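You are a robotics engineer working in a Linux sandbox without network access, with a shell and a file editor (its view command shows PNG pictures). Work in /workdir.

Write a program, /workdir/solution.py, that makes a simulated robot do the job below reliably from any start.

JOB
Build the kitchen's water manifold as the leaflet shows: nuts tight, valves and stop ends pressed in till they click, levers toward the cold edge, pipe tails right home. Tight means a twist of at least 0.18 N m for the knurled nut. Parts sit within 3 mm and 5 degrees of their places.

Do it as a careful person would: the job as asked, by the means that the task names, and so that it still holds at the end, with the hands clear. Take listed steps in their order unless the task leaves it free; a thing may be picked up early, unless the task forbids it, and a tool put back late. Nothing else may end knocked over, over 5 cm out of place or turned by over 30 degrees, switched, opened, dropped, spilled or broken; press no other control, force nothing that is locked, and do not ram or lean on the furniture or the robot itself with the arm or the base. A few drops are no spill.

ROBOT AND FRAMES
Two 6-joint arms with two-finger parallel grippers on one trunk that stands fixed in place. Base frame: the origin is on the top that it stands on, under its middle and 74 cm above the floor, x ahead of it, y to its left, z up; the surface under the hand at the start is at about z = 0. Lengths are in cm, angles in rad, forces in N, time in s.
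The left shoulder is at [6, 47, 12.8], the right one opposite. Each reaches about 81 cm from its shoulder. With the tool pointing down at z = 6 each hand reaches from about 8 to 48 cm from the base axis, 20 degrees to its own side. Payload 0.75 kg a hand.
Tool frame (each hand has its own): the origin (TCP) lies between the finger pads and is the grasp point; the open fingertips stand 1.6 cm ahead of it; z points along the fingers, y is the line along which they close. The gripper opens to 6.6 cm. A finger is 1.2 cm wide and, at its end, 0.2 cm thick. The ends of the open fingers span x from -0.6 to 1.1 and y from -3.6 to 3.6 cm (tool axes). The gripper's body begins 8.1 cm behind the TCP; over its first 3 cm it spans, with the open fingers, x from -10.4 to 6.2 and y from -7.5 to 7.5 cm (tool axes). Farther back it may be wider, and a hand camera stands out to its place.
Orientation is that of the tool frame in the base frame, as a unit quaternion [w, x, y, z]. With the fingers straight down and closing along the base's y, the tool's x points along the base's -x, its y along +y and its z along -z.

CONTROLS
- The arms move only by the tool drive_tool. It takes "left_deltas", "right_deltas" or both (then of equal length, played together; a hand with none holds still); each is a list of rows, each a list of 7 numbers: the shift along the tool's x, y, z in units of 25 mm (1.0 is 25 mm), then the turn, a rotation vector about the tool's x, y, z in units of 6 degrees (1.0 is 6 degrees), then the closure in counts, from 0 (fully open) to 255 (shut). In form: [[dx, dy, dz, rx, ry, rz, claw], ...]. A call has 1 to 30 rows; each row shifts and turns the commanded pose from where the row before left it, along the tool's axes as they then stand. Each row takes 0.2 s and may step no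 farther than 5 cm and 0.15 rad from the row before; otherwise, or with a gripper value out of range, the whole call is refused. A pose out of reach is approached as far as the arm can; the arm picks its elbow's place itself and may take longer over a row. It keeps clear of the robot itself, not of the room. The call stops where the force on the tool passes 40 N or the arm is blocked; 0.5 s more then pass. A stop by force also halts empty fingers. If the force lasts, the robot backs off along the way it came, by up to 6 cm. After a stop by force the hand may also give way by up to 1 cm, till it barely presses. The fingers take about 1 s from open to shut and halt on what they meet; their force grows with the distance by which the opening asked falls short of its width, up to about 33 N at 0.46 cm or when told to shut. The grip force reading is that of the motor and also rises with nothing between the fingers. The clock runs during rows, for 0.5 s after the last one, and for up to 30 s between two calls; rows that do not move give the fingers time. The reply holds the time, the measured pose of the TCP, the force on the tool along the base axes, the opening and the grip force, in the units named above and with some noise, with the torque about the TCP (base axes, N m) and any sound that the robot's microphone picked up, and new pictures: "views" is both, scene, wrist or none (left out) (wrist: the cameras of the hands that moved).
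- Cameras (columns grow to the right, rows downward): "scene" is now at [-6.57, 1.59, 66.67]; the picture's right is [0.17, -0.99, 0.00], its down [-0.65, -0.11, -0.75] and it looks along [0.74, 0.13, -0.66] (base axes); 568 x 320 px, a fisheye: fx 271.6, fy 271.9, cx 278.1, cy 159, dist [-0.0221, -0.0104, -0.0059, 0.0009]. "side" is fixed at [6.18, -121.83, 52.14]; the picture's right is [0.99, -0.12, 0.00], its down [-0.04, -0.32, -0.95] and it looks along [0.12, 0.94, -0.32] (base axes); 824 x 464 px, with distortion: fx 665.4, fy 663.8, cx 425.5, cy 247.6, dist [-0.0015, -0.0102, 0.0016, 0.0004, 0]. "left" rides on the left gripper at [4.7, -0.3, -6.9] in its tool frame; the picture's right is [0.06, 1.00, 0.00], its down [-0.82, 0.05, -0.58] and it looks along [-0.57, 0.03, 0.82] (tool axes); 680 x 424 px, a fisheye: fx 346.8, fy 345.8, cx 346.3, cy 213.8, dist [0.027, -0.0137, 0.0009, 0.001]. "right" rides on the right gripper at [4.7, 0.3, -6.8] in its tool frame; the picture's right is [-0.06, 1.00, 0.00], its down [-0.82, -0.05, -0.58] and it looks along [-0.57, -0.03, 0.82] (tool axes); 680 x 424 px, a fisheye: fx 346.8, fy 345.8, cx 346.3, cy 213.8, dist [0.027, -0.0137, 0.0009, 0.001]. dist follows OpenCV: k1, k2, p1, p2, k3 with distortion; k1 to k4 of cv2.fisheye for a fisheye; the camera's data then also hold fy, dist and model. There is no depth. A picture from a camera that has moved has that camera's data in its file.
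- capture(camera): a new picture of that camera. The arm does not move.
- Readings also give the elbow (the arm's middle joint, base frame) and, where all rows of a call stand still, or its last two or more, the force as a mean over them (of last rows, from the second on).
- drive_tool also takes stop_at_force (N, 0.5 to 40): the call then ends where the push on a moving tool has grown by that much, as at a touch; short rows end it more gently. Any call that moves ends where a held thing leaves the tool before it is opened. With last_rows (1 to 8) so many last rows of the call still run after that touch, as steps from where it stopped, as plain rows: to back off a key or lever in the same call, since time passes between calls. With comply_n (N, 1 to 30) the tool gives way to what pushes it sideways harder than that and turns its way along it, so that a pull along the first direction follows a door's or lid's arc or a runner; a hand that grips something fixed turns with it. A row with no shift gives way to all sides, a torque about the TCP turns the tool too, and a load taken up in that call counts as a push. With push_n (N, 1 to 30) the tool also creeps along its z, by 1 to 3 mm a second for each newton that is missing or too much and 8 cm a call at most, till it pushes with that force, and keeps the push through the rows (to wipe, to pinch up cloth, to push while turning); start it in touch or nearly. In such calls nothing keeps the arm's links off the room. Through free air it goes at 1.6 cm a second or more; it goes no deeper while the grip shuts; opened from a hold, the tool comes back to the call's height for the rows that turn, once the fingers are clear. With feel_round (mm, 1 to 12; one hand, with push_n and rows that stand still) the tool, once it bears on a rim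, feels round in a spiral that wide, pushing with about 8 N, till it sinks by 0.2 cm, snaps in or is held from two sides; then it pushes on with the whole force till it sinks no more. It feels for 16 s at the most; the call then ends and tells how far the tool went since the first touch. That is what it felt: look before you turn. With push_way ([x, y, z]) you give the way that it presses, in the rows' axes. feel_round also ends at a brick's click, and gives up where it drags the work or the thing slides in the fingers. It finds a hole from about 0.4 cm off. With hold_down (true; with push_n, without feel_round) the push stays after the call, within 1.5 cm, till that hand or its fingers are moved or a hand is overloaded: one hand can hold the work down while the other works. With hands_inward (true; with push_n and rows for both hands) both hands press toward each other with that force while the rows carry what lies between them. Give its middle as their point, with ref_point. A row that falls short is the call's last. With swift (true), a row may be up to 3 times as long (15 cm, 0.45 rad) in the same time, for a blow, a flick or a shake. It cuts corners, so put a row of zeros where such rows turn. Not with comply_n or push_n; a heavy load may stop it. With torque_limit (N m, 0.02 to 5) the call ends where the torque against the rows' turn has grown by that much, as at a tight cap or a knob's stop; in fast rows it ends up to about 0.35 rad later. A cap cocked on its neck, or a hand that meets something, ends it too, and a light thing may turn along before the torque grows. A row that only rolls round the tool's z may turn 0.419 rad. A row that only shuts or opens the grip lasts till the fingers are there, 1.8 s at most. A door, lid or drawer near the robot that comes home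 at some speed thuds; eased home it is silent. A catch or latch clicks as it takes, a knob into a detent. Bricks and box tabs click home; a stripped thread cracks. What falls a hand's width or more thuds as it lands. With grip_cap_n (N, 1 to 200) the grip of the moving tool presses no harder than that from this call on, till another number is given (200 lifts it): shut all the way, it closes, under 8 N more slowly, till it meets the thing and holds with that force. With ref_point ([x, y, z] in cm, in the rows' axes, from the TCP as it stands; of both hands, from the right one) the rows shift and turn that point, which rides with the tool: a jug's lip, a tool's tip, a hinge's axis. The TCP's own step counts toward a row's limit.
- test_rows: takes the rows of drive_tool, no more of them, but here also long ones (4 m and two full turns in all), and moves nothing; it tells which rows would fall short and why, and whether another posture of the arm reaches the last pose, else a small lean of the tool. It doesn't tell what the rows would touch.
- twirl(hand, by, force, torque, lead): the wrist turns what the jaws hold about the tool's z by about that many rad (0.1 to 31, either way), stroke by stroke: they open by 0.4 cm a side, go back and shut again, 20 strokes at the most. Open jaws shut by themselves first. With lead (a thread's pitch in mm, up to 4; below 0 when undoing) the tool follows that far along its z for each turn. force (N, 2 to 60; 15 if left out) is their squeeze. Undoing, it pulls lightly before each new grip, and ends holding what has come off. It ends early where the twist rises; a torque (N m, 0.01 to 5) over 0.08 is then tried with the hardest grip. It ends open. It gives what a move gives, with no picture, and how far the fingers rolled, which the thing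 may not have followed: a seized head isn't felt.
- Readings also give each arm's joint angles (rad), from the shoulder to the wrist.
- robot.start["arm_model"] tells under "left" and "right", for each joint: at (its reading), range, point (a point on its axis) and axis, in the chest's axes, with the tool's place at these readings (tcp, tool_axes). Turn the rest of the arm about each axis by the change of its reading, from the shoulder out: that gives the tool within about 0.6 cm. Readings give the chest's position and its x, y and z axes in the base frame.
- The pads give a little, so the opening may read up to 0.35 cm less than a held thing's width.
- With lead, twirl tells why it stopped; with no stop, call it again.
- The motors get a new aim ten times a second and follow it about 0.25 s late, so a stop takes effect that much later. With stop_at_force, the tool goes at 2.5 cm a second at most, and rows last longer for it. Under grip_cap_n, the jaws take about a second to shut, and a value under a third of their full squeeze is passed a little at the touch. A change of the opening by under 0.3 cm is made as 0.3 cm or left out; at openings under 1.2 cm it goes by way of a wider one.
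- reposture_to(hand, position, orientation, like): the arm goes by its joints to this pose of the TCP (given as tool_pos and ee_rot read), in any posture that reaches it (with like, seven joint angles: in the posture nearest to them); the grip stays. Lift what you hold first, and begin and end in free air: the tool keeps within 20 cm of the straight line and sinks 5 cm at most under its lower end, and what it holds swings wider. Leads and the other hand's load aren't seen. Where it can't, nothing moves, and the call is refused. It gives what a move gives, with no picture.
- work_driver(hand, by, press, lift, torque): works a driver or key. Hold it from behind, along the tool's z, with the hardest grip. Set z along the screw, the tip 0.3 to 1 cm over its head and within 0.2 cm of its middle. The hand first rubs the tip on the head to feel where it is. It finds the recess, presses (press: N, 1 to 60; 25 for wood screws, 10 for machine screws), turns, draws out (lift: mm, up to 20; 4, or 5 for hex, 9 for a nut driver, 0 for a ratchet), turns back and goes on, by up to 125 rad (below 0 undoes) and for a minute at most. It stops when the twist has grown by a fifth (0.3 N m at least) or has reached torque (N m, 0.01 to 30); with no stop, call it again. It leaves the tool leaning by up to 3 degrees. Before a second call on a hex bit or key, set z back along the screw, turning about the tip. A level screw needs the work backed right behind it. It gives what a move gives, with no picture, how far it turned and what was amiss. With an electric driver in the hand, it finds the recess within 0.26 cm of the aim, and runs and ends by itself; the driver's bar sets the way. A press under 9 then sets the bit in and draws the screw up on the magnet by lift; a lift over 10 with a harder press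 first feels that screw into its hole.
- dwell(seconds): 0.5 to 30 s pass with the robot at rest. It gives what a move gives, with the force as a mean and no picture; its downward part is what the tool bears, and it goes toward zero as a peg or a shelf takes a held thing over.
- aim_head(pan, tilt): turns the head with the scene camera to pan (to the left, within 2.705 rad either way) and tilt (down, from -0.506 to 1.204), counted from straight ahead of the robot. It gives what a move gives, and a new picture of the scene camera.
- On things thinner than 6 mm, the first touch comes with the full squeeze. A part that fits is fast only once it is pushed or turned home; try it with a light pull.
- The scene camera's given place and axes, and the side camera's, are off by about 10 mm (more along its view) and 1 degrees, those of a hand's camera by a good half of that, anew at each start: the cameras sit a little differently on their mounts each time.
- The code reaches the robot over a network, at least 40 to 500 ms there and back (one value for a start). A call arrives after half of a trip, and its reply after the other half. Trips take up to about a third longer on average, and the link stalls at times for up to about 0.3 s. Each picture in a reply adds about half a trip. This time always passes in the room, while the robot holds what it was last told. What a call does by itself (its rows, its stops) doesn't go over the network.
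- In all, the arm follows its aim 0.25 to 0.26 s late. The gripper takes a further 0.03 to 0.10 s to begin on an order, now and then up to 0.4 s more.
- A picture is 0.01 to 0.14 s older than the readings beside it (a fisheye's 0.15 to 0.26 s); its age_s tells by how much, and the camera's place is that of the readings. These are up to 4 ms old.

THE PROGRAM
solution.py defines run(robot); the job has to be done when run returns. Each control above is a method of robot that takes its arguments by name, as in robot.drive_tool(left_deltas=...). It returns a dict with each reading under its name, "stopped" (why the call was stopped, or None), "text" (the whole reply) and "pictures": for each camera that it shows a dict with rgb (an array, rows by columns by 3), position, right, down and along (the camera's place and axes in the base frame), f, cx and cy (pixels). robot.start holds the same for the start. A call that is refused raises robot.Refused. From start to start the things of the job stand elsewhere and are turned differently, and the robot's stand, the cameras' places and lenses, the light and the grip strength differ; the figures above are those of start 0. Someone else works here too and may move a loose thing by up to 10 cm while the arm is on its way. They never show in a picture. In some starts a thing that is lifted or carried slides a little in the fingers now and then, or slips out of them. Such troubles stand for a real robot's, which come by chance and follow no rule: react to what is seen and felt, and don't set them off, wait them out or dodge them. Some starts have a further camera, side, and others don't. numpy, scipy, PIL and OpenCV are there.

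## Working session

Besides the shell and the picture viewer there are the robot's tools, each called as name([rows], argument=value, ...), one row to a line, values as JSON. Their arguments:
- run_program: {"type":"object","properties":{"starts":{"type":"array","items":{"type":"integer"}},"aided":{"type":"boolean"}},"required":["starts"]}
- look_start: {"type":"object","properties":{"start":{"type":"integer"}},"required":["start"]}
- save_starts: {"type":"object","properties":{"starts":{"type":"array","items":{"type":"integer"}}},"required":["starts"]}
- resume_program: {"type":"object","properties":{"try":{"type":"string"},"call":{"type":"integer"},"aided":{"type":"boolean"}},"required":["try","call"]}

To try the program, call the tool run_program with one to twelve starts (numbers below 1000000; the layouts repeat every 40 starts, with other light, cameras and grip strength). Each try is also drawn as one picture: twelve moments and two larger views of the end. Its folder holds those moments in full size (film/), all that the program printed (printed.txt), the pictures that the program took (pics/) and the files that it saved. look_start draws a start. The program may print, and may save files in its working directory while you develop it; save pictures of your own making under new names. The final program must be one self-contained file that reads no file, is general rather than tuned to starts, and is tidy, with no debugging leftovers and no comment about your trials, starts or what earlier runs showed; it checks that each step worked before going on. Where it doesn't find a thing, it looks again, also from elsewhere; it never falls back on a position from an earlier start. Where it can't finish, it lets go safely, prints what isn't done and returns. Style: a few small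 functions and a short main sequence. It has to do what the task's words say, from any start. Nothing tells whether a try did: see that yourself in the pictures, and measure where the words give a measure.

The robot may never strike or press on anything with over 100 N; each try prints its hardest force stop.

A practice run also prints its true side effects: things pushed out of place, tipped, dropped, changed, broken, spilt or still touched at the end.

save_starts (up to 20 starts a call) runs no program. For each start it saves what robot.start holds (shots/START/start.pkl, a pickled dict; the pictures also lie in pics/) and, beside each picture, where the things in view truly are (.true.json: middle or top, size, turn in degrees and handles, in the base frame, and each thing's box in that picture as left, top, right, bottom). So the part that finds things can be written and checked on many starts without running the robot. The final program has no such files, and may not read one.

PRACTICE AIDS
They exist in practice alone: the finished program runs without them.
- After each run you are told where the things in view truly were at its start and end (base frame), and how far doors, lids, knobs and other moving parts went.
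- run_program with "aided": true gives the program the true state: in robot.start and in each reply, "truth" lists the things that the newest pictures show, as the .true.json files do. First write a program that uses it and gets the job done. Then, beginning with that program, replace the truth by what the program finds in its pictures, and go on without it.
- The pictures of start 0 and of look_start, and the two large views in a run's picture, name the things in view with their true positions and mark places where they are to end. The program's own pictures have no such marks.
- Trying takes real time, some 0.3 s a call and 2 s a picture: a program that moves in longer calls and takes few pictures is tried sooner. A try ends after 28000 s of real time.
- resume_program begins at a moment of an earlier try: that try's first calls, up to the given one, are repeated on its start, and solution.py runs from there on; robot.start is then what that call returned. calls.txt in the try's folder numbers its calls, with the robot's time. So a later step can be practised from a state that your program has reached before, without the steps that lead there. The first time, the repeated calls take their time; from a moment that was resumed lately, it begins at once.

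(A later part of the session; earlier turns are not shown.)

```bash
cd /workdir; ls; ls src dev; wc -l src/*.py
```

```text
dev
out
pics
runs
shots
solution.py
src
src_old
start0
dev:
__pycache__
base.py
build.sh
c0.py
cal1.py
cal2.py
cal3.py
dims.py
e1.py
e10.py
e11.py
e12.py
e13.py
e14.py
e2.py
e3.py
e4.py
e5.py
e6.py
e7.py
e8.py
e9.py
edges.py
ex.py
fing.py
fr.py
fr2.py
fr3.py
full.py
kin.py
lib.py
logger.py
meas.py
mont.py
plan40.py
recal.py
stiff.py
stiff2.py
stiff3.py
sub.py
t1.py
t2.py
t3.py
t4.py
t5.py
t6.py
tab.py

src:
a_geom.py
b_shapes.py
c_parts.py
d_sight.py
e_arm.py
f_calib.py
g_kinds.py
h_bench.py
i_plan.py
j_moves.py
k_job.py
   73 src/a_geom.py
  119 src/b_shapes.py
   83 src/c_parts.py
  180 src/d_sight.py
  175 src/e_arm.py
   88 src/f_calib.py
   76 src/g_kinds.py
  115 src/h_bench.py
   99 src/i_plan.py
  187 src/j_moves.py
  136 src/k_job.py
 1331 total
```

```bash
cd /workdir; cat src/a_geom.py src/b_shapes.py src/c_parts.py
```

```text
"""Builds the water manifold of the leaflet. Lengths in cm, poses as 4 x 4 matrices in the base frame."""
from collections import namedtuple
from contextlib import suppress
from functools import cache, cached_property

import cv2
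import numpy as np
from numpy.linalg import inv, norm
from scipy.spatial import ConvexHull
from scipy.spatial.transform import Rotation

DEG = np.pi / 180
UP = np.array([0.0, 0.0, 1.0])


class Mishap(Exception):
    """A step did not go as planned."""


# ---------------------------------------------------------------- poses

def turn(x=0.0, y=0.0, z=0.0):
    out = np.eye(4)
    out[:3, :3] = cv2.Rodrigues(np.array([x, y, z], float))[0]
    return out


def shift(x=0.0, y=0.0, z=0.0):
    out = np.eye(4)
    out[:3, 3] = x, y, z
    return out


def step(six):
    """The pose given by a rotation vector and a shift."""
    return shift(*six[3:]) @ turn(*six[:3])


def gap(a, b):
    """The step that leads from pose a to pose b, in a's axes."""
    d = inv(a) @ b
    return np.r_[Rotation.from_matrix(d[:3, :3]).as_rotvec(), d[:3, 3]]


def apply(pose, points):
    return np.asarray(points, float) @ pose[:3, :3].T + pose[:3, 3]


def unit(v):
    return v / (norm(v, axis=-1, keepdims=True) + 1e-12)


def heading(v):
    return np.arctan2(v[1], v[0])


def turns(every, span=360):
    return np.arange(0, span, every) * DEG


def improve(misses, x, spread, slack):
    """One robust least-squares step for x, which is expected within spread of 0; also the data's certainty."""
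    now = misses(x)
    slopes = np.array([misses(x + 1e-4 * nudge) - now for nudge in np.eye(len(x))]).T / 1e-4
    weights = 1 / (4 * (slack ** 2 + now ** 2))
    certainty = slopes.T @ (slopes * weights[:, None])
    return x - np.linalg.solve(certainty + np.diag(spread ** -2.0), slopes.T @ (now * weights) + x / spread ** 2), certainty


def hand_pose(point, azimuth, lean=0.0):
    """A tool at the point with its fingers down, leaning so that they point toward the azimuth."""
    return shift(*point) @ turn(z=azimuth) @ turn(y=np.pi - lean)

# ---------------------------------------------------------------- shapes

COLOURS = {"red": (200, 45, 45), "blue": (45, 85, 170), "copper": (165, 75, 35), "brass": (190, 140, 30),
           "white": (200, 200, 200), "black": (45, 45, 45), "hole": (5, 5, 5), "wood": (200, 165, 115)}


class Solid:
    """A convex piece of a thing. Its outline is sought in the pictures unless it is not sharp."""

    def __init__(self, corners, colour=None, sharp=True):
        self.corners, self.colour, self.sharp = np.array(corners, float), colour, sharp and colour is not None
        self.faces = np.unique(ConvexHull(self.corners).equations.round(5), axis=0)
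        self.middle = self.corners.mean(0)
        self.radius = norm(self.corners - self.middle, axis=1).max()

    def distance(self, points):
        return (points @ self.faces[:, :3].T + self.faces[:, 3]).max(-1)

    def entry(self, eye, rays):
        """How far each ray runs before it meets the solid."""
        near = np.flatnonzero(norm(np.cross(rays, self.middle - eye), axis=1) < self.radius)
        slope = rays[near] @ self.faces[:, :3].T + 1e-12
        run = -(self.faces[:, :3] @ eye + self.faces[:, 3]) / slope
        enter, leave = np.where(slope < 0, run, 0).max(1), np.where(slope > 0, run, np.inf).min(1)
        out = np.full(len(rays), np.inf)
        out[near] = np.where(enter < leave, enter, np.inf)
        return out

    def outline(self, eye, spacing):
        """Points on the outline as seen from the eye, and the outward normals there."""
        look = unit(self.middle - eye)
        offsets = self.corners - eye
        if (offsets @ look).min() < 0.1:
            return np.zeros((0, 3)), np.zeros((0, 3))
        flat = offsets @ np.linalg.svd(look[None])[2][1:].T / (offsets @ look)[:, None]
        ring = cv2.convexHull(flat.astype(np.float32), returnPoints=False).ravel()
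        first, second = self.corners[ring], self.corners[np.roll(ring, -1)]
        across = np.cross(unit(first - eye), unit(second - eye))
        run = np.r_[0, np.cumsum(norm(across, axis=1))]
        side, share = np.divmod(np.interp(np.arange(spacing / 2, run[-1], spacing), run, np.arange(len(run))), 1)
        side = side.astype(int)
        normals = unit(across * -np.sign(across @ look)[:, None])
        return first[side] + share[:, None] * (second - first)[side], normals[side]


def block(xs, ys, zs, colour=None, sharp=True):
    return Solid([(x, y, z) for x in xs for y in ys for z in zs], colour, sharp)


def rod(radius, zs, colour=None, sharp=True, at=np.eye(4), sides=24):
    angles = np.arange(sides) * 2 * np.pi / sides
    return Solid(apply(at, [(radius * np.cos(a), radius * np.sin(a), z) for a in angles for z in zs]), colour, sharp)


class Thing:
    def __init__(self, name, solids, pose):
        self.name, self.solids, self.pose = name, solids, pose
        corners = np.vstack([solid.corners for solid in solids])
        self.low, self.high = corners.min(0), corners.max(0)

    def at(self, pose):
        return Thing(self.name, self.solids, pose)

    def distance(self, points, colour=None):
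        local = apply(inv(self.pose), points)
        return np.min([s.distance(local) for s in self.solids if colour in (None, s.colour)], axis=0)


def skin(solids, spacing):
    """Points all over the solids, about this far apart."""
    points = [solid.corners for solid in solids]
    for corners in points[:]:
        pairs = corners[ConvexHull(corners).simplices[:, [[0, 1], [1, 2], [2, 0]]].reshape(-1, 2)]
        points += [np.linspace(a, b, 2 + int(norm(b - a) / spacing)) for a, b in pairs]
    points = np.vstack(points)
    return points[np.unique(np.round(points / spacing), axis=0, return_index=True)[1]]


def joined(things):
    """The things as one, in the frame of the first."""
    first = things[0]
    return Thing(first.name, [Solid(apply(inv(first.pose) @ thing.pose, solid.corners), solid.colour, solid.sharp)
                              for thing in things for solid in thing.solids], first.pose)


class Relief:
    """The height of whatever stands on the bench, cell by cell."""
    CELL, CORNER, SIZE = 0.15, np.float32([-20, -75]), (640, 1000)

    def __init__(self, things):
        self.tops = {0: np.zeros(self.SIZE[::-1], np.float32)}
        pieces = [apply(thing.pose, solid.corners) for thing in things for solid in thing.solids]
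        for corners in sorted(pieces, key=lambda corners: corners[:, 2].max()):
            cv2.fillConvexPoly(self.tops[0], cv2.convexHull(self.cells(corners)), corners[:, 2].max())

    def cells(self, points):
        return np.clip((points[..., :2] - self.CORNER) / self.CELL, 0, np.float32(self.SIZE) - 1).astype(np.int32)

    def headroom(self, points, margin=0):
        """How high each point is above the highest thing within the margin."""
        if margin not in self.tops:
            size = 2 * round(margin / self.CELL) + 1
            self.tops[margin] = cv2.dilate(self.tops[0], cv2.getStructuringElement(cv2.MORPH_ELLIPSE, (size, size)))
        cells = self.cells(points)
        return points[..., 2] - self.tops[margin][cells[..., 1], cells[..., 0]]

    def crowding(self, tools, points):
        """A price for each tool pose, which grows as the tool's points come near to things."""
        prices, points = np.zeros(len(tools)), np.float32(points)
        for chunk in np.array_split(np.arange(len(tools)), 1 + len(tools) // 500):
            placed = points @ np.float32(tools[chunk, :3, :3].swapaxes(1, 2)) + np.float32(tools[chunk, None, :3, 3])
            placed[..., 2] += 0.15 + 0.15 * np.minimum(points[:, 2], 0)
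            for margin, price in (0.9, 0.15), (0.6, 0.4), (0.3, 1.2), (0.15, 3), (0, np.inf):
                near = self.headroom(placed, margin).min(1) < 0
                chunk, placed = chunk[near], placed[near]
                prices[chunk] = price
        return prices


# ---------------------------------------------------------------- the parts, each in its own frame

def fingers(opening):
    solids = []
    for side in (1, -1):
        tip = [(0.93, -0.03, 1.6), (-0.1, -0.03, 1.6), (0.93, 0.15, 1.5), (-0.1, 0.15, 1.5)]
        waist = [(1.44, 1.6, -1.4), (-1.25, 0.31, -1.4), (1.3, 0.0, -1.4), (-1.0, 1.6, -1.4)]
        root = [(2.5, 4.2, -6.2), (-3.1, 0.85, -6.2), (2.0, 0.6, -6.2), (-2.5, 4.2, -6.2)]
        for corners, sharp in ((tip + waist, True), (waist + root, False)):
            solids.append(Solid([(x, side * (opening / 2 + y), z) for x, y, z in corners], "black", sharp))
    return solids


HAND_BODY = [block((-3.5, 3.5), (-7.5, 7.5), (-11, -8.1)), block((3, 6.2), (-2, 2), (-11, -5.5)),
             block((-10.4, -3.5), (-3, 3), (-14, -10.3)), rod(4.5, (-24, -11), sides=8)]


@cache
def hand_points(opening):
    return np.vstack([skin(fingers(opening)[::2], 0.6), skin(fingers(opening)[1::2], 1.2), skin(HAND_BODY, 2.5)])


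PORTS, ROW, STUD, FLOOR = (-7.2, -2.4, 2.4, 7.2), 4.0, 10.8, 1.4


def plate():
    solids = [block((-13.5, 13.5), (-8.5, 8.5), (0, 0.8), "white", False)]
    for side, colour in ((1, "red"), (-1, "blue")):
        solids += [block((-8.5, 8.5), side * np.array(ys), (0.8, 0.82), colour) for ys in ((2.6, 5.4), (6.7, 8.1))]
        solids.append(rod(0.3, (0.8, 5.4), "white", False, shift(x=side * STUD), 8))
        for xs in (9.6, 12.1), (-12.1, -9.6):
            solids += [block(xs, side * (ROW + np.array(ys)), (0.8, top), "black", False)
                       for ys, top in (((-2, -1.35), 2.8), ((-1.35, 1.35), FLOOR), ((1.35, 2), 2.8))]
        solids += [block(xs, side * (ROW + np.array([-2, 2])), (0.8, top), "black", False)
                   for xs, top in (((-12.5, -12.1), 1.7), ((12.1, 12.5), 2.8))]
    return solids


def manifold(colour):
    section = [(a * y, 1.3 + b * z) for a in (1, -1) for b in (1, -1) for y, z in ((1.3, 0.87), (0.87, 1.3))]
    along = shift(z=1.3) @ turn(y=np.pi / 2) @ turn(z=np.pi / 6)
    solids = [Solid([(x, y, z) for x in (-12, 12) for y, z in section], "brass"),
              rod(0.75, (-13.2, -12), "brass", False, along, 8), rod(1.3, (-15.25, -13.2), colour, True, along, 6)]
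    for x in PORTS:
        solids += [rod(1.18, (3.85, 4.3), colour, True, shift(x)), rod(1.05, (2.6, 3.85), "brass", False, shift(x), 12)]
    return solids


def clamp():
    solids = [block((-5.8, 5.8), (-1, 1), (1.38, 1.4), "white"), block((-5.8, 5.8), (-1, 1), (0.92, 1.38)),
              block((-5.4, 5.4), (-1, 1), (0.9, 0.92), "white"), rod(0.35, (1.4, 1.41), "hole"), rod(0.35, (0.89, 0.9), "hole")]
    for xs in (-5.8, -5.4), (5.4, 5.8):
        solids += [block(xs, (-1, 1), (0.02, 0.92)), block(xs, (-1, 1), (0, 0.02), "white")]
    return solids


def nut():
    return [rod(1.22, (0.5, 1.6), "black"), rod(0.7, (0, 0.5), "black"), rod(0.28, (1.6, 1.61), "hole"),
            rod(0.28, (-0.01, 0), "hole")]


def valve(colour):
    return [rod(0.75, (0, 1.5), "white"), rod(1.27, (1.5, 5.4), colour), rod(1.32, (5.4, 5.85), "white"),
            rod(1.27, (5.85, 6), colour), block((-0.35, 0.35), (-2.35, -1.8), (2.15, 4.75), "white"),
            block((-0.35, 0.35), (-1.8, -1.2), (2.5, 3.3), "white", False)]


def stop_end():
    return [rod(1.19, (1.5, 3), "black"), rod(0.75, (0, 1.5), "black")]


def pipe():
    return [rod(0.74, (0, 7), "copper"), rod(0.6, (7, 7.01), "hole"), rod(0.6, (-0.01, 0), "hole")]


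HOLES, RACK_TOP = [(6.4 * i, 5.4 * k) for i in range(-1, 2) for k in range(-2, 3)], 2.5


def rack():
    return ([block((-9.6, 9.6), (-13.5, 13.5), (0, RACK_TOP))]
            + [rod(0.85, (RACK_TOP, RACK_TOP + 0.02), "hole", True, shift(*hole), 16) for hole in HOLES])
```

```bash
cd /workdir; cat src/d_sight.py src/e_arm.py src/f_calib.py
```

```text
# ---------------------------------------------------------------- sight

def picture_pose(picture):
    u, _, v = np.linalg.svd(np.array([picture["right"], picture["down"], picture["along"]]).T)
    return shift(*picture["position"]) @ turn(*Rotation.from_matrix(u @ v).as_rotvec())


def contrast(inner, outer):
    """Weights of red, green and blue that tell one colour from another beside it, whatever the shade."""
    a, b = unit(np.array(COLOURS[inner], float)), unit(np.array(COLOURS[outer or "wood"], float))
    if inner == outer:
        return np.zeros(3)
    if inner in ("black", "hole"):
        return -b / 2
    if outer in ("black", "hole"):
        return a / 2
    return unit(a - (a @ b) * b)


class View:
    """A hand camera's picture, with the readings that belong to it."""

    def __init__(self, arm):
        self.arm, self.joints, self.reading, self.opening = arm, arm.joints, arm.reading, arm.opening
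        self.picture = arm.reply["pictures"][arm.side]
        self.rgb = self.picture["rgb"].astype(np.float32)
        self.told, self.likenesses = picture_pose(self.picture), {}
        self.place()

    def place(self):
        correction = self.arm.correction(self.joints)
        self.pose, self.tool = correction @ self.told @ self.arm.mount, correction @ self.reading
        self.fingers = Thing("fingers", fingers(self.opening), self.tool)
        self.clear = self.shows(np.indices(self.rgb.shape[:2])[::-1].transpose(1, 2, 0)).astype(np.float32)
        for solid in self.fingers.solids:
            rim = self.pixels(apply(self.tool, solid.outline(apply(inv(self.tool), self.pose[:3, 3]), 0.02)[0]))
            if len(rim):
                cv2.fillPoly(self.clear, [rim.astype(np.int32)], 0)

    def pixels(self, points):
        p, local = self.picture, (points - self.pose[:3, 3]) @ self.pose[:3, :3]
        radius = norm(local[..., :2], axis=-1, keepdims=True) + 1e-9
        angle = np.arctan2(radius, local[..., 2:])
        bent = angle * np.polyval([*p["dist"][::-1], 1], np.minimum(angle, 1.4) ** 2)
        return local[..., :2] * bent / radius * (p["f"], p["fy"]) + (p["cx"], p["cy"])

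    def shows(self, pixels):
        size = np.array(self.rgb.shape[1::-1])
        return ((pixels > 4) & (pixels < size - 5)).all(-1) & (norm(pixels - size / 2, axis=-1) < 0.53 * size[0])

    def sample(self, pixels, image=None):
        return cv2.remap(self.rgb if image is None else image, pixels.astype(np.float32), None, cv2.INTER_LINEAR,
                         borderMode=cv2.BORDER_REPLICATE)

    def cast(self, points, things):
        """For the rays toward these points: the solids that they meet first, and how far away."""
        solids, runs = [None], [np.full(len(points), 1e3)]
        for thing in things:
            eye = apply(inv(thing.pose), self.pose[:3, 3])
            rays = unit(points - self.pose[:3, 3]) @ thing.pose[:3, :3]
            solids += thing.solids
            runs += [solid.entry(eye, rays) for solid in thing.solids]
        return np.array(solids)[np.argmin(runs, 0)], np.min(runs, 0)


class Edges:
    """The visible outline of a thing in one view, and where the picture has it."""

    def __init__(self, view, thing, others):
        self.view = view
        eye, focal = apply(inv(thing.pose), view.pose[:3, 3]), view.picture["f"]
        sharp = [solid for solid in thing.solids if solid.sharp]
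        outlines = [solid.outline(eye, 4 / focal) for solid in sharp]
        owners = np.repeat(sharp, [len(points) for points, _ in outlines])
        points, normals = (np.vstack(column) for column in zip(*outlines))
        depth = norm(points - eye, axis=1)
        aside = normals * depth[:, None] / focal
        scene = [thing, *others] + [view.fingers] * (thing.name != "fingers")
        inner, _ = view.cast(apply(thing.pose, points - 1.5 * aside), scene)
        outer, run = view.cast(apply(thing.pose, points + 2 * aside), scene)
        weights = np.array([contrast(a.colour, b and b.colour) for a, b in zip(owners, outer)]).reshape(-1, 3)
        keep = (inner == owners) & (run > depth - 0.6) & weights.any(1)
        keep &= view.shows(view.pixels(apply(thing.pose, points)))
        self.points, self.aside, self.weights, self.owners = points[keep], aside[keep], weights[keep], owners[keep]
        self.scale = focal / np.median(depth) if len(depth) else 1

    def seek(self, pose, reach):
        """Looks for the strongest edge within reach (cm) of each point."""
        self.targets = self.view.pixels(apply(pose, self.points))
        self.normals = unit(self.view.pixels(apply(pose, self.points + self.aside)) - self.targets)
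        self.width = max(2.0, reach * self.scale)
        self.found = np.zeros(len(self.points), bool)
        if not len(self.points):
            return
        steps = np.arange(-self.width - 2, self.width + 2.01, 0.5)
        lines = self.targets[:, None] + steps[:, None] * self.normals[:, None]
        along = self.normals[:, None, ::-1] * (1, -1)
        profile = np.einsum("nlc,nc->nl", sum(self.view.sample(lines + k * along) for k in (-1, 0, 1)), self.weights)
        slope = cv2.GaussianBlur(np.gradient(profile, axis=1) / -1.5, (9, 1), 1.4)[:, 3:-3]
        peaks = (slope[:, 1:-1] >= slope[:, :-2]) & (slope[:, 1:-1] >= slope[:, 2:])
        best = np.argmax(slope[:, 1:-1] * peaks * (1 - 0.4 * abs(steps[4:-4]) / self.width), 1)
        before, peak, after = (slope[np.arange(len(best)), best + k] for k in range(3))
        offset = steps[4 + best] + np.clip(0.25 * (before - after) / (before - 2 * peak + after - 1e-9), -0.5, 0.5)
        self.targets = self.targets + offset[:, None] * self.normals
        self.found = (peak > 2) & (peak >= before) & (peak >= after)

    def misses(self, pose):
        return ((self.view.pixels(apply(pose, self.points)) - self.targets) * self.normals).sum(1)[self.found]


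def fit(thing, views, others, give, reach=0.7, frame=None):
    """A copy of the thing, moved till its outline lies on the pictures' edges; give tells how freely it may turn
    about and shift along the frame's axes, or its own. Its support is the share of the outline that was found."""
    def misses(six):
        return np.concatenate([edge.misses(frame @ step(six) @ local) for edge in edges])

    frame = thing.pose if frame is None else frame
    fitted, local, six = thing.at(thing.pose), inv(frame) @ thing.pose, np.zeros(6)
    for share in (1, 0.7, 0.4, 0.2, 0.1, 0.1):
        edges = [Edges(view, fitted, others) for view in views]
        for edge in edges:
            edge.seek(fitted.pose, share * reach)
        slack = np.concatenate([np.full(edge.found.sum(), max(0.6, edge.width / 4)) for edge in edges])
        for _ in range(4):
            six, fitted.certainty = improve(misses, six, np.array(give), slack)
        fitted.pose = frame @ step(six) @ local
    fitted.seen = sum(len(edge.points) for edge in edges)
    fitted.support = (abs(misses(six)) < 2 * slack).sum() / (fitted.seen + 5)
    return fitted


def likeness(view, colour):
    """A picture that is 1 where the view has this colour, and 0 where it has not."""
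    if colour not in view.likenesses:
        red, green, blue = np.log(cv2.GaussianBlur(view.rgb, (0, 0), 0.7) + 15).transpose(2, 0, 1)
        warm, cool = red - green, blue - green
        around = cv2.medianBlur(np.uint8(np.clip(128 + 200 * (cool - warm), 0, 255)), 61) / 200 - 0.64
        bright = cv2.medianBlur(np.uint8(40 * red), 61) / 40
        tests = {"red": [warm - 0.5, 2 * (cool + 0.35)], "blue": [cool - warm - 0.6],
                 "copper": [warm - 0.42, -0.25 - cool], "brass": [-0.7 - cool, 0.6 - warm],
                 "white": [1.5 * (cool - warm - around - 0.1), 0.35 - abs(cool - warm), green - bright + 0.5],
                 "black": [bright - 0.45 - red, 0.4 - abs(cool - warm)],
                 "hole": [np.maximum(bright - 0.35 - green, warm - 0.42)]}[colour]
        view.likenesses[colour] = np.clip(0.5 + np.min(tests, 0) / 0.25, 0, 1).astype(np.float32)
    return view.likenesses[colour]


def filling(views, colour, points):
    """How well each point of a grid has the colour in the views that show it, steep views counting most."""
    total, seen = 0, 0.01
    for view in views:
        pixels = view.pixels(points)
        weight = view.sample(pixels, view.clear) * unit(points - view.pose[:3, 3])[..., 2] ** 6
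        total, seen = total + weight * view.sample(pixels, likeness(view, colour)), seen + weight
    return (total / seen).astype(np.float32)


def search(thing, marks, views, area, yaws, count):
    """Likely poses of a thing that may be shifted within the area and turned by any of the yaws.
    Each mark is a colour and a height at which the thing is cut and compared with the views."""
    cell = 0.25
    half = int((max(norm(apply(thing.pose, s.corners)[:, :2], axis=1).max() for s in thing.solids) + 1) / cell)
    own = np.stack(np.meshgrid(*[np.arange(-half, half + 1) * cell] * 2), -1)
    floor = np.stack(np.meshgrid(*(np.arange(low - half * cell, high + half * cell, cell) for low, high in area)), -1)
    scores = 0
    for colour, height in marks:
        inside = (thing.distance(np.insert(own, 2, height, -1), colour) < 0).astype(np.float32)
        rim = cv2.dilate(inside, cv2.getStructuringElement(cv2.MORPH_ELLIPSE, (9, 9))) - inside
        pattern, filled = inside / inside.sum() - rim / rim.sum(), filling(views, colour, np.insert(floor, 2, height, -1))
        turned = (cv2.warpAffine(pattern, cv2.getRotationMatrix2D((half, half), -yaw / DEG, 1), pattern.shape) for yaw in yaws)
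        scores = scores + np.array([cv2.matchTemplate(filled, one, cv2.TM_CCORR) for one in turned]) / len(marks)
    best, found = scores.max(0), []
    while len(found) < count and best.max() > 0.15:
        row, column = np.unravel_index(best.argmax(), best.shape)
        yaw = yaws[scores[:, row, column].argmax()]
        found.append((best.max(), shift(*floor[row + half, column + half]) @ turn(z=yaw) @ thing.pose))
        cv2.circle(best, (int(column), int(row)), 7, 0, -1)
    return found


# ---------------------------------------------------------------- arms

UPPER, FORE, HAND, CRANK = np.hypot(5.95, 30), 30.0, 19.975, np.arctan2(5.95, 30)
JOINT_LOW = np.array([-2.9, -1.2, 0.45, -2.2, 0.3, -2.98])
JOINT_HIGH = np.array([2.9, 1.18, 2.8, 2.2, 2.14, 2.98])
DRAG = np.array([0.17, 0.96, 0.47, 0.14, 0.19, 0.26]) * DEG
HOOK = np.array([0.9, 1.0, 1.2, 1.1, 1.1, 1.1]) * DEG
STIFFNESS = np.array([100, 290, 370, 50, 60, 12]) * 100.0
ROW_UNITS = np.array([6 * DEG] * 3 + [2.5] * 3)
FULL_OPENING, CAMERA = 6.6, np.array([4.7, 0, -6.8])


class Arm:
    """One arm. Its readings are corrected by joint offsets and a camera mount that calibrate() finds,
    and its commands lead each joint by the friction that it drags and the load that bends it."""

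    def __init__(self, robot, side):
        self.robot, self.side, self.sign = robot, side, 1 if side == "left" else -1
        self.shoulder, self.home = np.array([6.0, 47.0 * self.sign, 12.8]), hand_pose((34, 52 * self.sign, 27), 0)
        self.offsets, self.mount = np.zeros(6), np.eye(4)
        self.claw, self.held, self.hold, self.width, self.heard = 0, None, None, 0.0, ""
        self.take(robot.start)
        self.restart()

    def take(self, reply):
        w, x, y, z = reply[self.side + "_ee_rot"]
        self.reading = shift(*reply[self.side + "_tool_pos"]) @ turn(*Rotation.from_quat([x, y, z, w]).as_rotvec())
        self.joints = np.delete(reply[self.side + "_joint angles"], 2)
        self.opening, self.reply = reply[self.side + "_opening"], reply
        self.twist = -self.reading[:3, 2] @ reply[self.side + "_wrist_torque"]
        self.heard += " ".join(line for line in reply["text"].splitlines() if line.startswith("heard"))
        if self.held:
            self.held.pose = self.pose @ inv(self.hold)

    def restart(self):
        self.command, self.aim, self.known = self.reading, self.joints, False
        self.lead, self.trim, self.press = np.zeros(6), np.zeros(6), 0.0

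    def align(self):
        """Tells the robot the command afresh, as it drifts over many rows and is lost at a stop."""
        if not self.known:
            self.command, self.known = self.reading, True
        x, y, z, w = Rotation.from_matrix(self.command[:3, :3]).as_quat()
        with suppress(self.robot.Refused):
            self.take(self.robot.reposture_to(hand=self.side, position=self.command[:3, 3].tolist(),
                                              orientation=[w, x, y, z], like=np.insert(self.joints, 2, 0).tolist()))

    def forward(self, q):
        s = -self.sign
        return (shift(*self.shoulder) @ turn(z=s * q[0]) @ turn(y=q[1]) @ shift(5.95, 0, 30) @ turn(y=q[2])
                @ shift(z=FORE) @ turn(z=s * q[3]) @ turn(y=q[4]) @ turn(z=s * q[5]) @ shift(z=HAND))

    def pose_at(self, q):
        return self.forward(q + self.offsets)

    def joints_for(self, poses):
        x, y, z = np.moveaxis(poses[..., :3, 3] - HAND * poses[..., :3, 2] - self.shoulder, -1, 0)
        swing, s = np.arctan2(y, x), -self.sign
        bend = np.arccos(np.clip((x * x + y * y + z * z - UPPER ** 2 - FORE ** 2) / (2 * UPPER * FORE), -1, 1))
        rise = np.arctan2(np.hypot(x, y), z) - np.arctan2(FORE * np.sin(bend), UPPER + FORE * np.cos(bend))
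        east, north, up = np.moveaxis(poses[..., :3, :3], (-2, -1), (0, 1))
        out, across = east * np.cos(swing) + north * np.sin(swing), north * np.cos(swing) - east * np.sin(swing)
        cos, sin = np.cos(rise + bend), np.sin(rise + bend)
        under, along = out * cos - up * sin, out * sin + up * cos
        return np.stack([s * swing, rise - CRANK, bend + CRANK, s * np.arctan2(across[2], under[2]),
                         np.arccos(np.clip(along[2], -1, 1)), s * np.arctan2(along[1], -along[0])], -1) - self.offsets

    def room(self, poses):
        """How far (rad) the joints stay inside their working range at these poses; below 0 is out of reach."""
        q = self.joints_for(poses)
        return np.minimum(q - JOINT_LOW, JOINT_HIGH - q).min(-1)

    def within_reach(self, pose):
        """The pose, drawn toward the shoulder if the arm is too short for it."""
        inward = unit((self.shoulder - pose[:3, 3]) * (1, 1, 0))
        while self.joints_for(pose)[2] < JOINT_LOW[2] and inward @ (self.shoulder - pose[:3, 3]) > 20:
            pose = shift(*inward / 4) @ pose
        return pose

    def sag(self, q):
        """How far the arm's weight, less the force with which it is to press down, bends each joint."""
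        def energy(q):
            tool = self.pose_at(q)
            return 480 * np.cos(q[1] + CRANK) + (10.6 - self.press) * tool[2, 3] - 8.1 * HAND * tool[2, 2]
        return (energy(q) - np.array([energy(q + nudge) for nudge in 1e-4 * np.eye(6)])) / 1e-4 / STIFFNESS

    def correction(self, q):
        return self.pose_at(q) @ inv(self.forward(q))

    @property
    def pose(self):
        return self.correction(self.joints) @ self.reading

    def path(self, goals, pace=3.0):
        """Joint angles, a row each, along straight lines through the goals where the joints allow it."""
        rows = [self.aim]
        for goal in goals:
            a, b, start = rows[-1], self.joints_for(goal), self.pose_at(rows[-1])
            count = int(np.ceil(max(norm(goal[:3, 3] - start[:3, 3]) / pace, abs(b - a).sum() / 0.25,
                                    norm(gap(start, goal)[:3]) / 0.1, abs(b - a)[5] / 0.1, 1)))
            shares = np.linspace(0, 1, count + 1)[1:, None]
            swung = a + shares * (b - a)
            straight = np.array([self.pose_at(q) for q in swung])
            straight[:, :3, 3] = start[:3, 3] + shares * (goal[:3, 3] - start[:3, 3])
            rows += list(self.joints_for(straight) if self.room(straight).min() > -0.05 else swung)
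        return rows[1:]

    def drive(self, rows, views="none", **options):
        """Plays the rows; returns why the arm stopped short, or None."""
        self.take(self.robot.drive_tool(**{self.side + "_deltas": [[*map(float, row), self.claw] for row in rows]},
                                        views=views, **options))
        if self.reply["stopped"]:
            note("  STOP", self.reply["stopped"], self.pose[:3, 3])
            self.restart()
        if self.held and self.opening < self.width - 0.6:
            name, self.held = self.held.name, None
            raise Mishap(f"the {name} slipped out of the fingers")
        return self.reply["stopped"]

    def follow(self, path, rest=0, views="none", **options):
        """Goes along the joint angles. Returns whether the torque limit, if one is given, ended the move."""
        if not self.known:
            self.align()
        rows = []
        for q in [*path, *[path[-1]] * rest]:
            self.lead, self.aim = np.clip(self.lead + (q - self.aim) / (0.15 * DEG), -1, 1), q
            first, six = self.command, gap(self.command, self.forward(q + DRAG * self.lead + self.trim - self.sag(q)))
            count = int(np.ceil(max(norm(six[:3]) / 0.145, norm(six[3:]) / 4.8, 1)))
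            for share in np.linspace(0, 1, count + 1)[1:]:
                rows.append(np.roll(gap(self.command, first @ step(share * six)) / ROW_UNITS, 3))
                self.command = first @ step(share * six)
        for first in range(0, len(rows), 30):
            if stop := self.drive(rows[first:first + 30], views if first + 30 >= len(rows) else "none", **options):
                if "torque grew" not in stop:
                    raise Mishap(f"the {self.side} arm {stop}")
                return True
        return False

    def move(self, *goals, pace=3.0, **options):
        self.follow(self.path([self.within_reach(goal) for goal in goals], pace), **options)

    def settle(self, goal, way, tolerance, point=(0, 0, 0)):
        """Brings a point of the tool exactly to its place, with each joint ready to go on along the way."""
        q = self.joints_for(goal)
        away = q - self.joints_for(shift(*way) @ goal)
        self.follow(self.path([goal], 1.2))
        for _ in range(4):
            miss = apply(self.pose, point) - apply(goal, point)
            note("  settle", miss, (q - self.joints) / DEG, self.trim / DEG)
            if norm(np.cross(miss, way)) < tolerance and norm(miss) < 0.3:
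                break
            hook = HOOK * np.where(abs(away) > 0.2 * DEG, np.sign(away), np.where(self.lead > 0, -1, 1))
            self.trim = self.trim + (q - self.joints) * (self.lead * hook < -0.5 * HOOK)
            self.follow(self.path([self.pose_at(q + hook)], 1.5) + [q + share * hook for share in np.linspace(1, 0, 8)])

    def roll(self, angle):
        """Turns the hand a little about its own axis."""
        self.command = self.command @ turn(z=angle)
        self.drive([(0, 0, 0, 0, 0, angle / ROW_UNITS[0])])

    def feel_for_hole(self):
        self.drive(np.zeros((3, 6)), push_n=8, feel_round=5, push_way=(-self.pose[2, :3]).tolist())
        note("  FEEL", [l[:400] for l in self.reply["text"].split("\n") if not l.startswith(("left_", "right_", "time", "chest", "head", "truth"))])
        self.restart()

    def ease(self):
        """Takes all push off the hand where it stands."""
        self.aim, self.lead, self.press = self.joints, np.zeros(6), 0.0
        self.follow([self.aim])

    def grip(self, opening, force=200):
        self.claw = int(round(255 * np.clip(1 - opening / FULL_OPENING, 0, 1)))
        self.drive(np.zeros((2, 6)), grip_cap_n=force)


# ---------------------------------------------------------------- calibration

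WORKPLACE = np.array([28.0, 4.0, 0.0])
PLATE_MARKS = [("red", 0.81), ("blue", 0.81)]
MOUNT_SPREAD = np.array([0.5 * DEG] * 3 + [0.5, 0.5, 1.0])
OFFSET_SPREAD = np.array([1.2, 0.4, 0.4, 3, 3, 3]) * DEG


def sight_fingers(view):
    starts = [view.fingers.at(view.tool @ shift(x, 0, z)) for x in (-0.7, 0.7) for z in (-1.6, 0, 1.6)]
    return max((fit(start, [view], [], [0.02] * 3 + [1] * 3, 1.0) for start in starts), key=lambda f: f.support)


def sight_plate(view, guess, doubt, yaws):
    area = [(middle - doubt, middle + doubt) for middle in guess.pose[:2, 3]]
    poses = search(guess.at(np.eye(4)), PLATE_MARKS, [view], area, yaws, 3)
    fits = [fit(guess.at(pose), [view], [], [0.1] * 3 + [2] * 3, 0.9) for _, pose in poses]
    return max((f for f in fits if f.support > 0.7 and f.seen > 100), key=lambda f: f.support * f.seen, default=None)


def adjust(arms, plate, sightings):
    """Finds the joint offsets, the camera mounts and the plate's pose that explain the sightings best."""
    def settle(x):
        plate.pose = flat @ shift(*x[:2]) @ turn(z=x[2])
        for arm, own in zip(arms, x[3:].reshape(-1, 12)):
            arm.offsets, arm.mount = own[:6], step(own[6:])

    def misses(x):
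        settle(x)
        return np.concatenate([
            root @ gap(view.told @ view.arm.mount @ seen,
                       view.reading if name == "fingers" else inv(view.arm.correction(view.joints)) @ plate.pose)
            for view, name, seen, root in sightings])

    flat = shift(*plate.pose[:2, 3]) @ turn(z=heading(plate.pose[:, 0]))
    spread = np.concatenate([[10, 10, 0.5]] + [OFFSET_SPREAD, MOUNT_SPREAD] * len(arms))
    x = np.zeros(len(spread))
    for _ in range(8):
        x, _ = improve(lambda x: misses(x) / 6, x, spread, 0.4)
    return misses(x)


def sighting(view, thing):
    floor = np.diag([0.1 * DEG] * 3 + [0.02] * 3) ** 2
    doubt = inv(thing.certainty + 1e-3 * np.eye(6)) + floor
    return view, thing.name, inv(view.pose) @ thing.pose, np.linalg.cholesky(inv(doubt)).T


def facing(target, azimuth, lean, distance, roll=0.0):
    """A tool pose whose camera has the target this far away, in the clear part of its picture."""
    pose = hand_pose((0, 0, 0), azimuth, lean) @ turn(x=roll)
    return shift(*(target - apply(pose, CAMERA + distance * np.array([-0.33, 0, 0.94])))) @ pose


TOUR = [(0, .45, 0), (-.7, .1, .3), (-1.5, -.1, -.3), (-1.6, .4, .2), (-.6, -.4, 0), (0, .1, -.35), (.7, -.3, .3),
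        (1.6, .1, -.3), (1.5, -.4, .2), (.7, .5, 0), (.2, .6, .3), (-.4, .6, -.3)]


def calibrate(arms):
    """Each hand looks at its own fingers, and at the plate from many sides. Returns the plate."""
    board, sightings, known = Thing("plate", plate(), shift(*WORKPLACE)), [], False
    for arm in arms:
        arm.move(arm.home)
    for arm in arms:
        views = []
        for swing, lean, roll in TOUR * 2:
            middle = board.pose[:3, 3]
            goal = arm.within_reach(facing(middle, heading(middle - arm.shoulder) + swing, lean, 27, roll))
            if len(views) == len(TOUR) or arm.room(goal) < 0 or (goal @ shift(z=-HAND))[0, 3] < 14:
                continue
            arm.move(goal, rest=2, views="wrist")
            view = View(arm)
            if len(views) < 2:
                sightings.append(sighting(view, sight_fingers(view)))
                adjust(arms, board, sightings)
                view.place()
            yaws = heading(board.pose[:, 0]) + np.arange(-8, 9, 4) * DEG if known else np.arange(0, 360, 5) * DEG
            seen = sight_plate(view, board, 7 if known else 20, yaws)
            if seen:
                board.pose, known = seen.pose, True
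                views.append(view)
                sightings.append(sighting(view, seen))
                misses = adjust(arms, board, sightings)
                note("cal", arm.side, round(seen.support, 2), seen.seen, np.median(abs(misses)), abs(misses).max())
        arm.move(arm.home)
    return board
```

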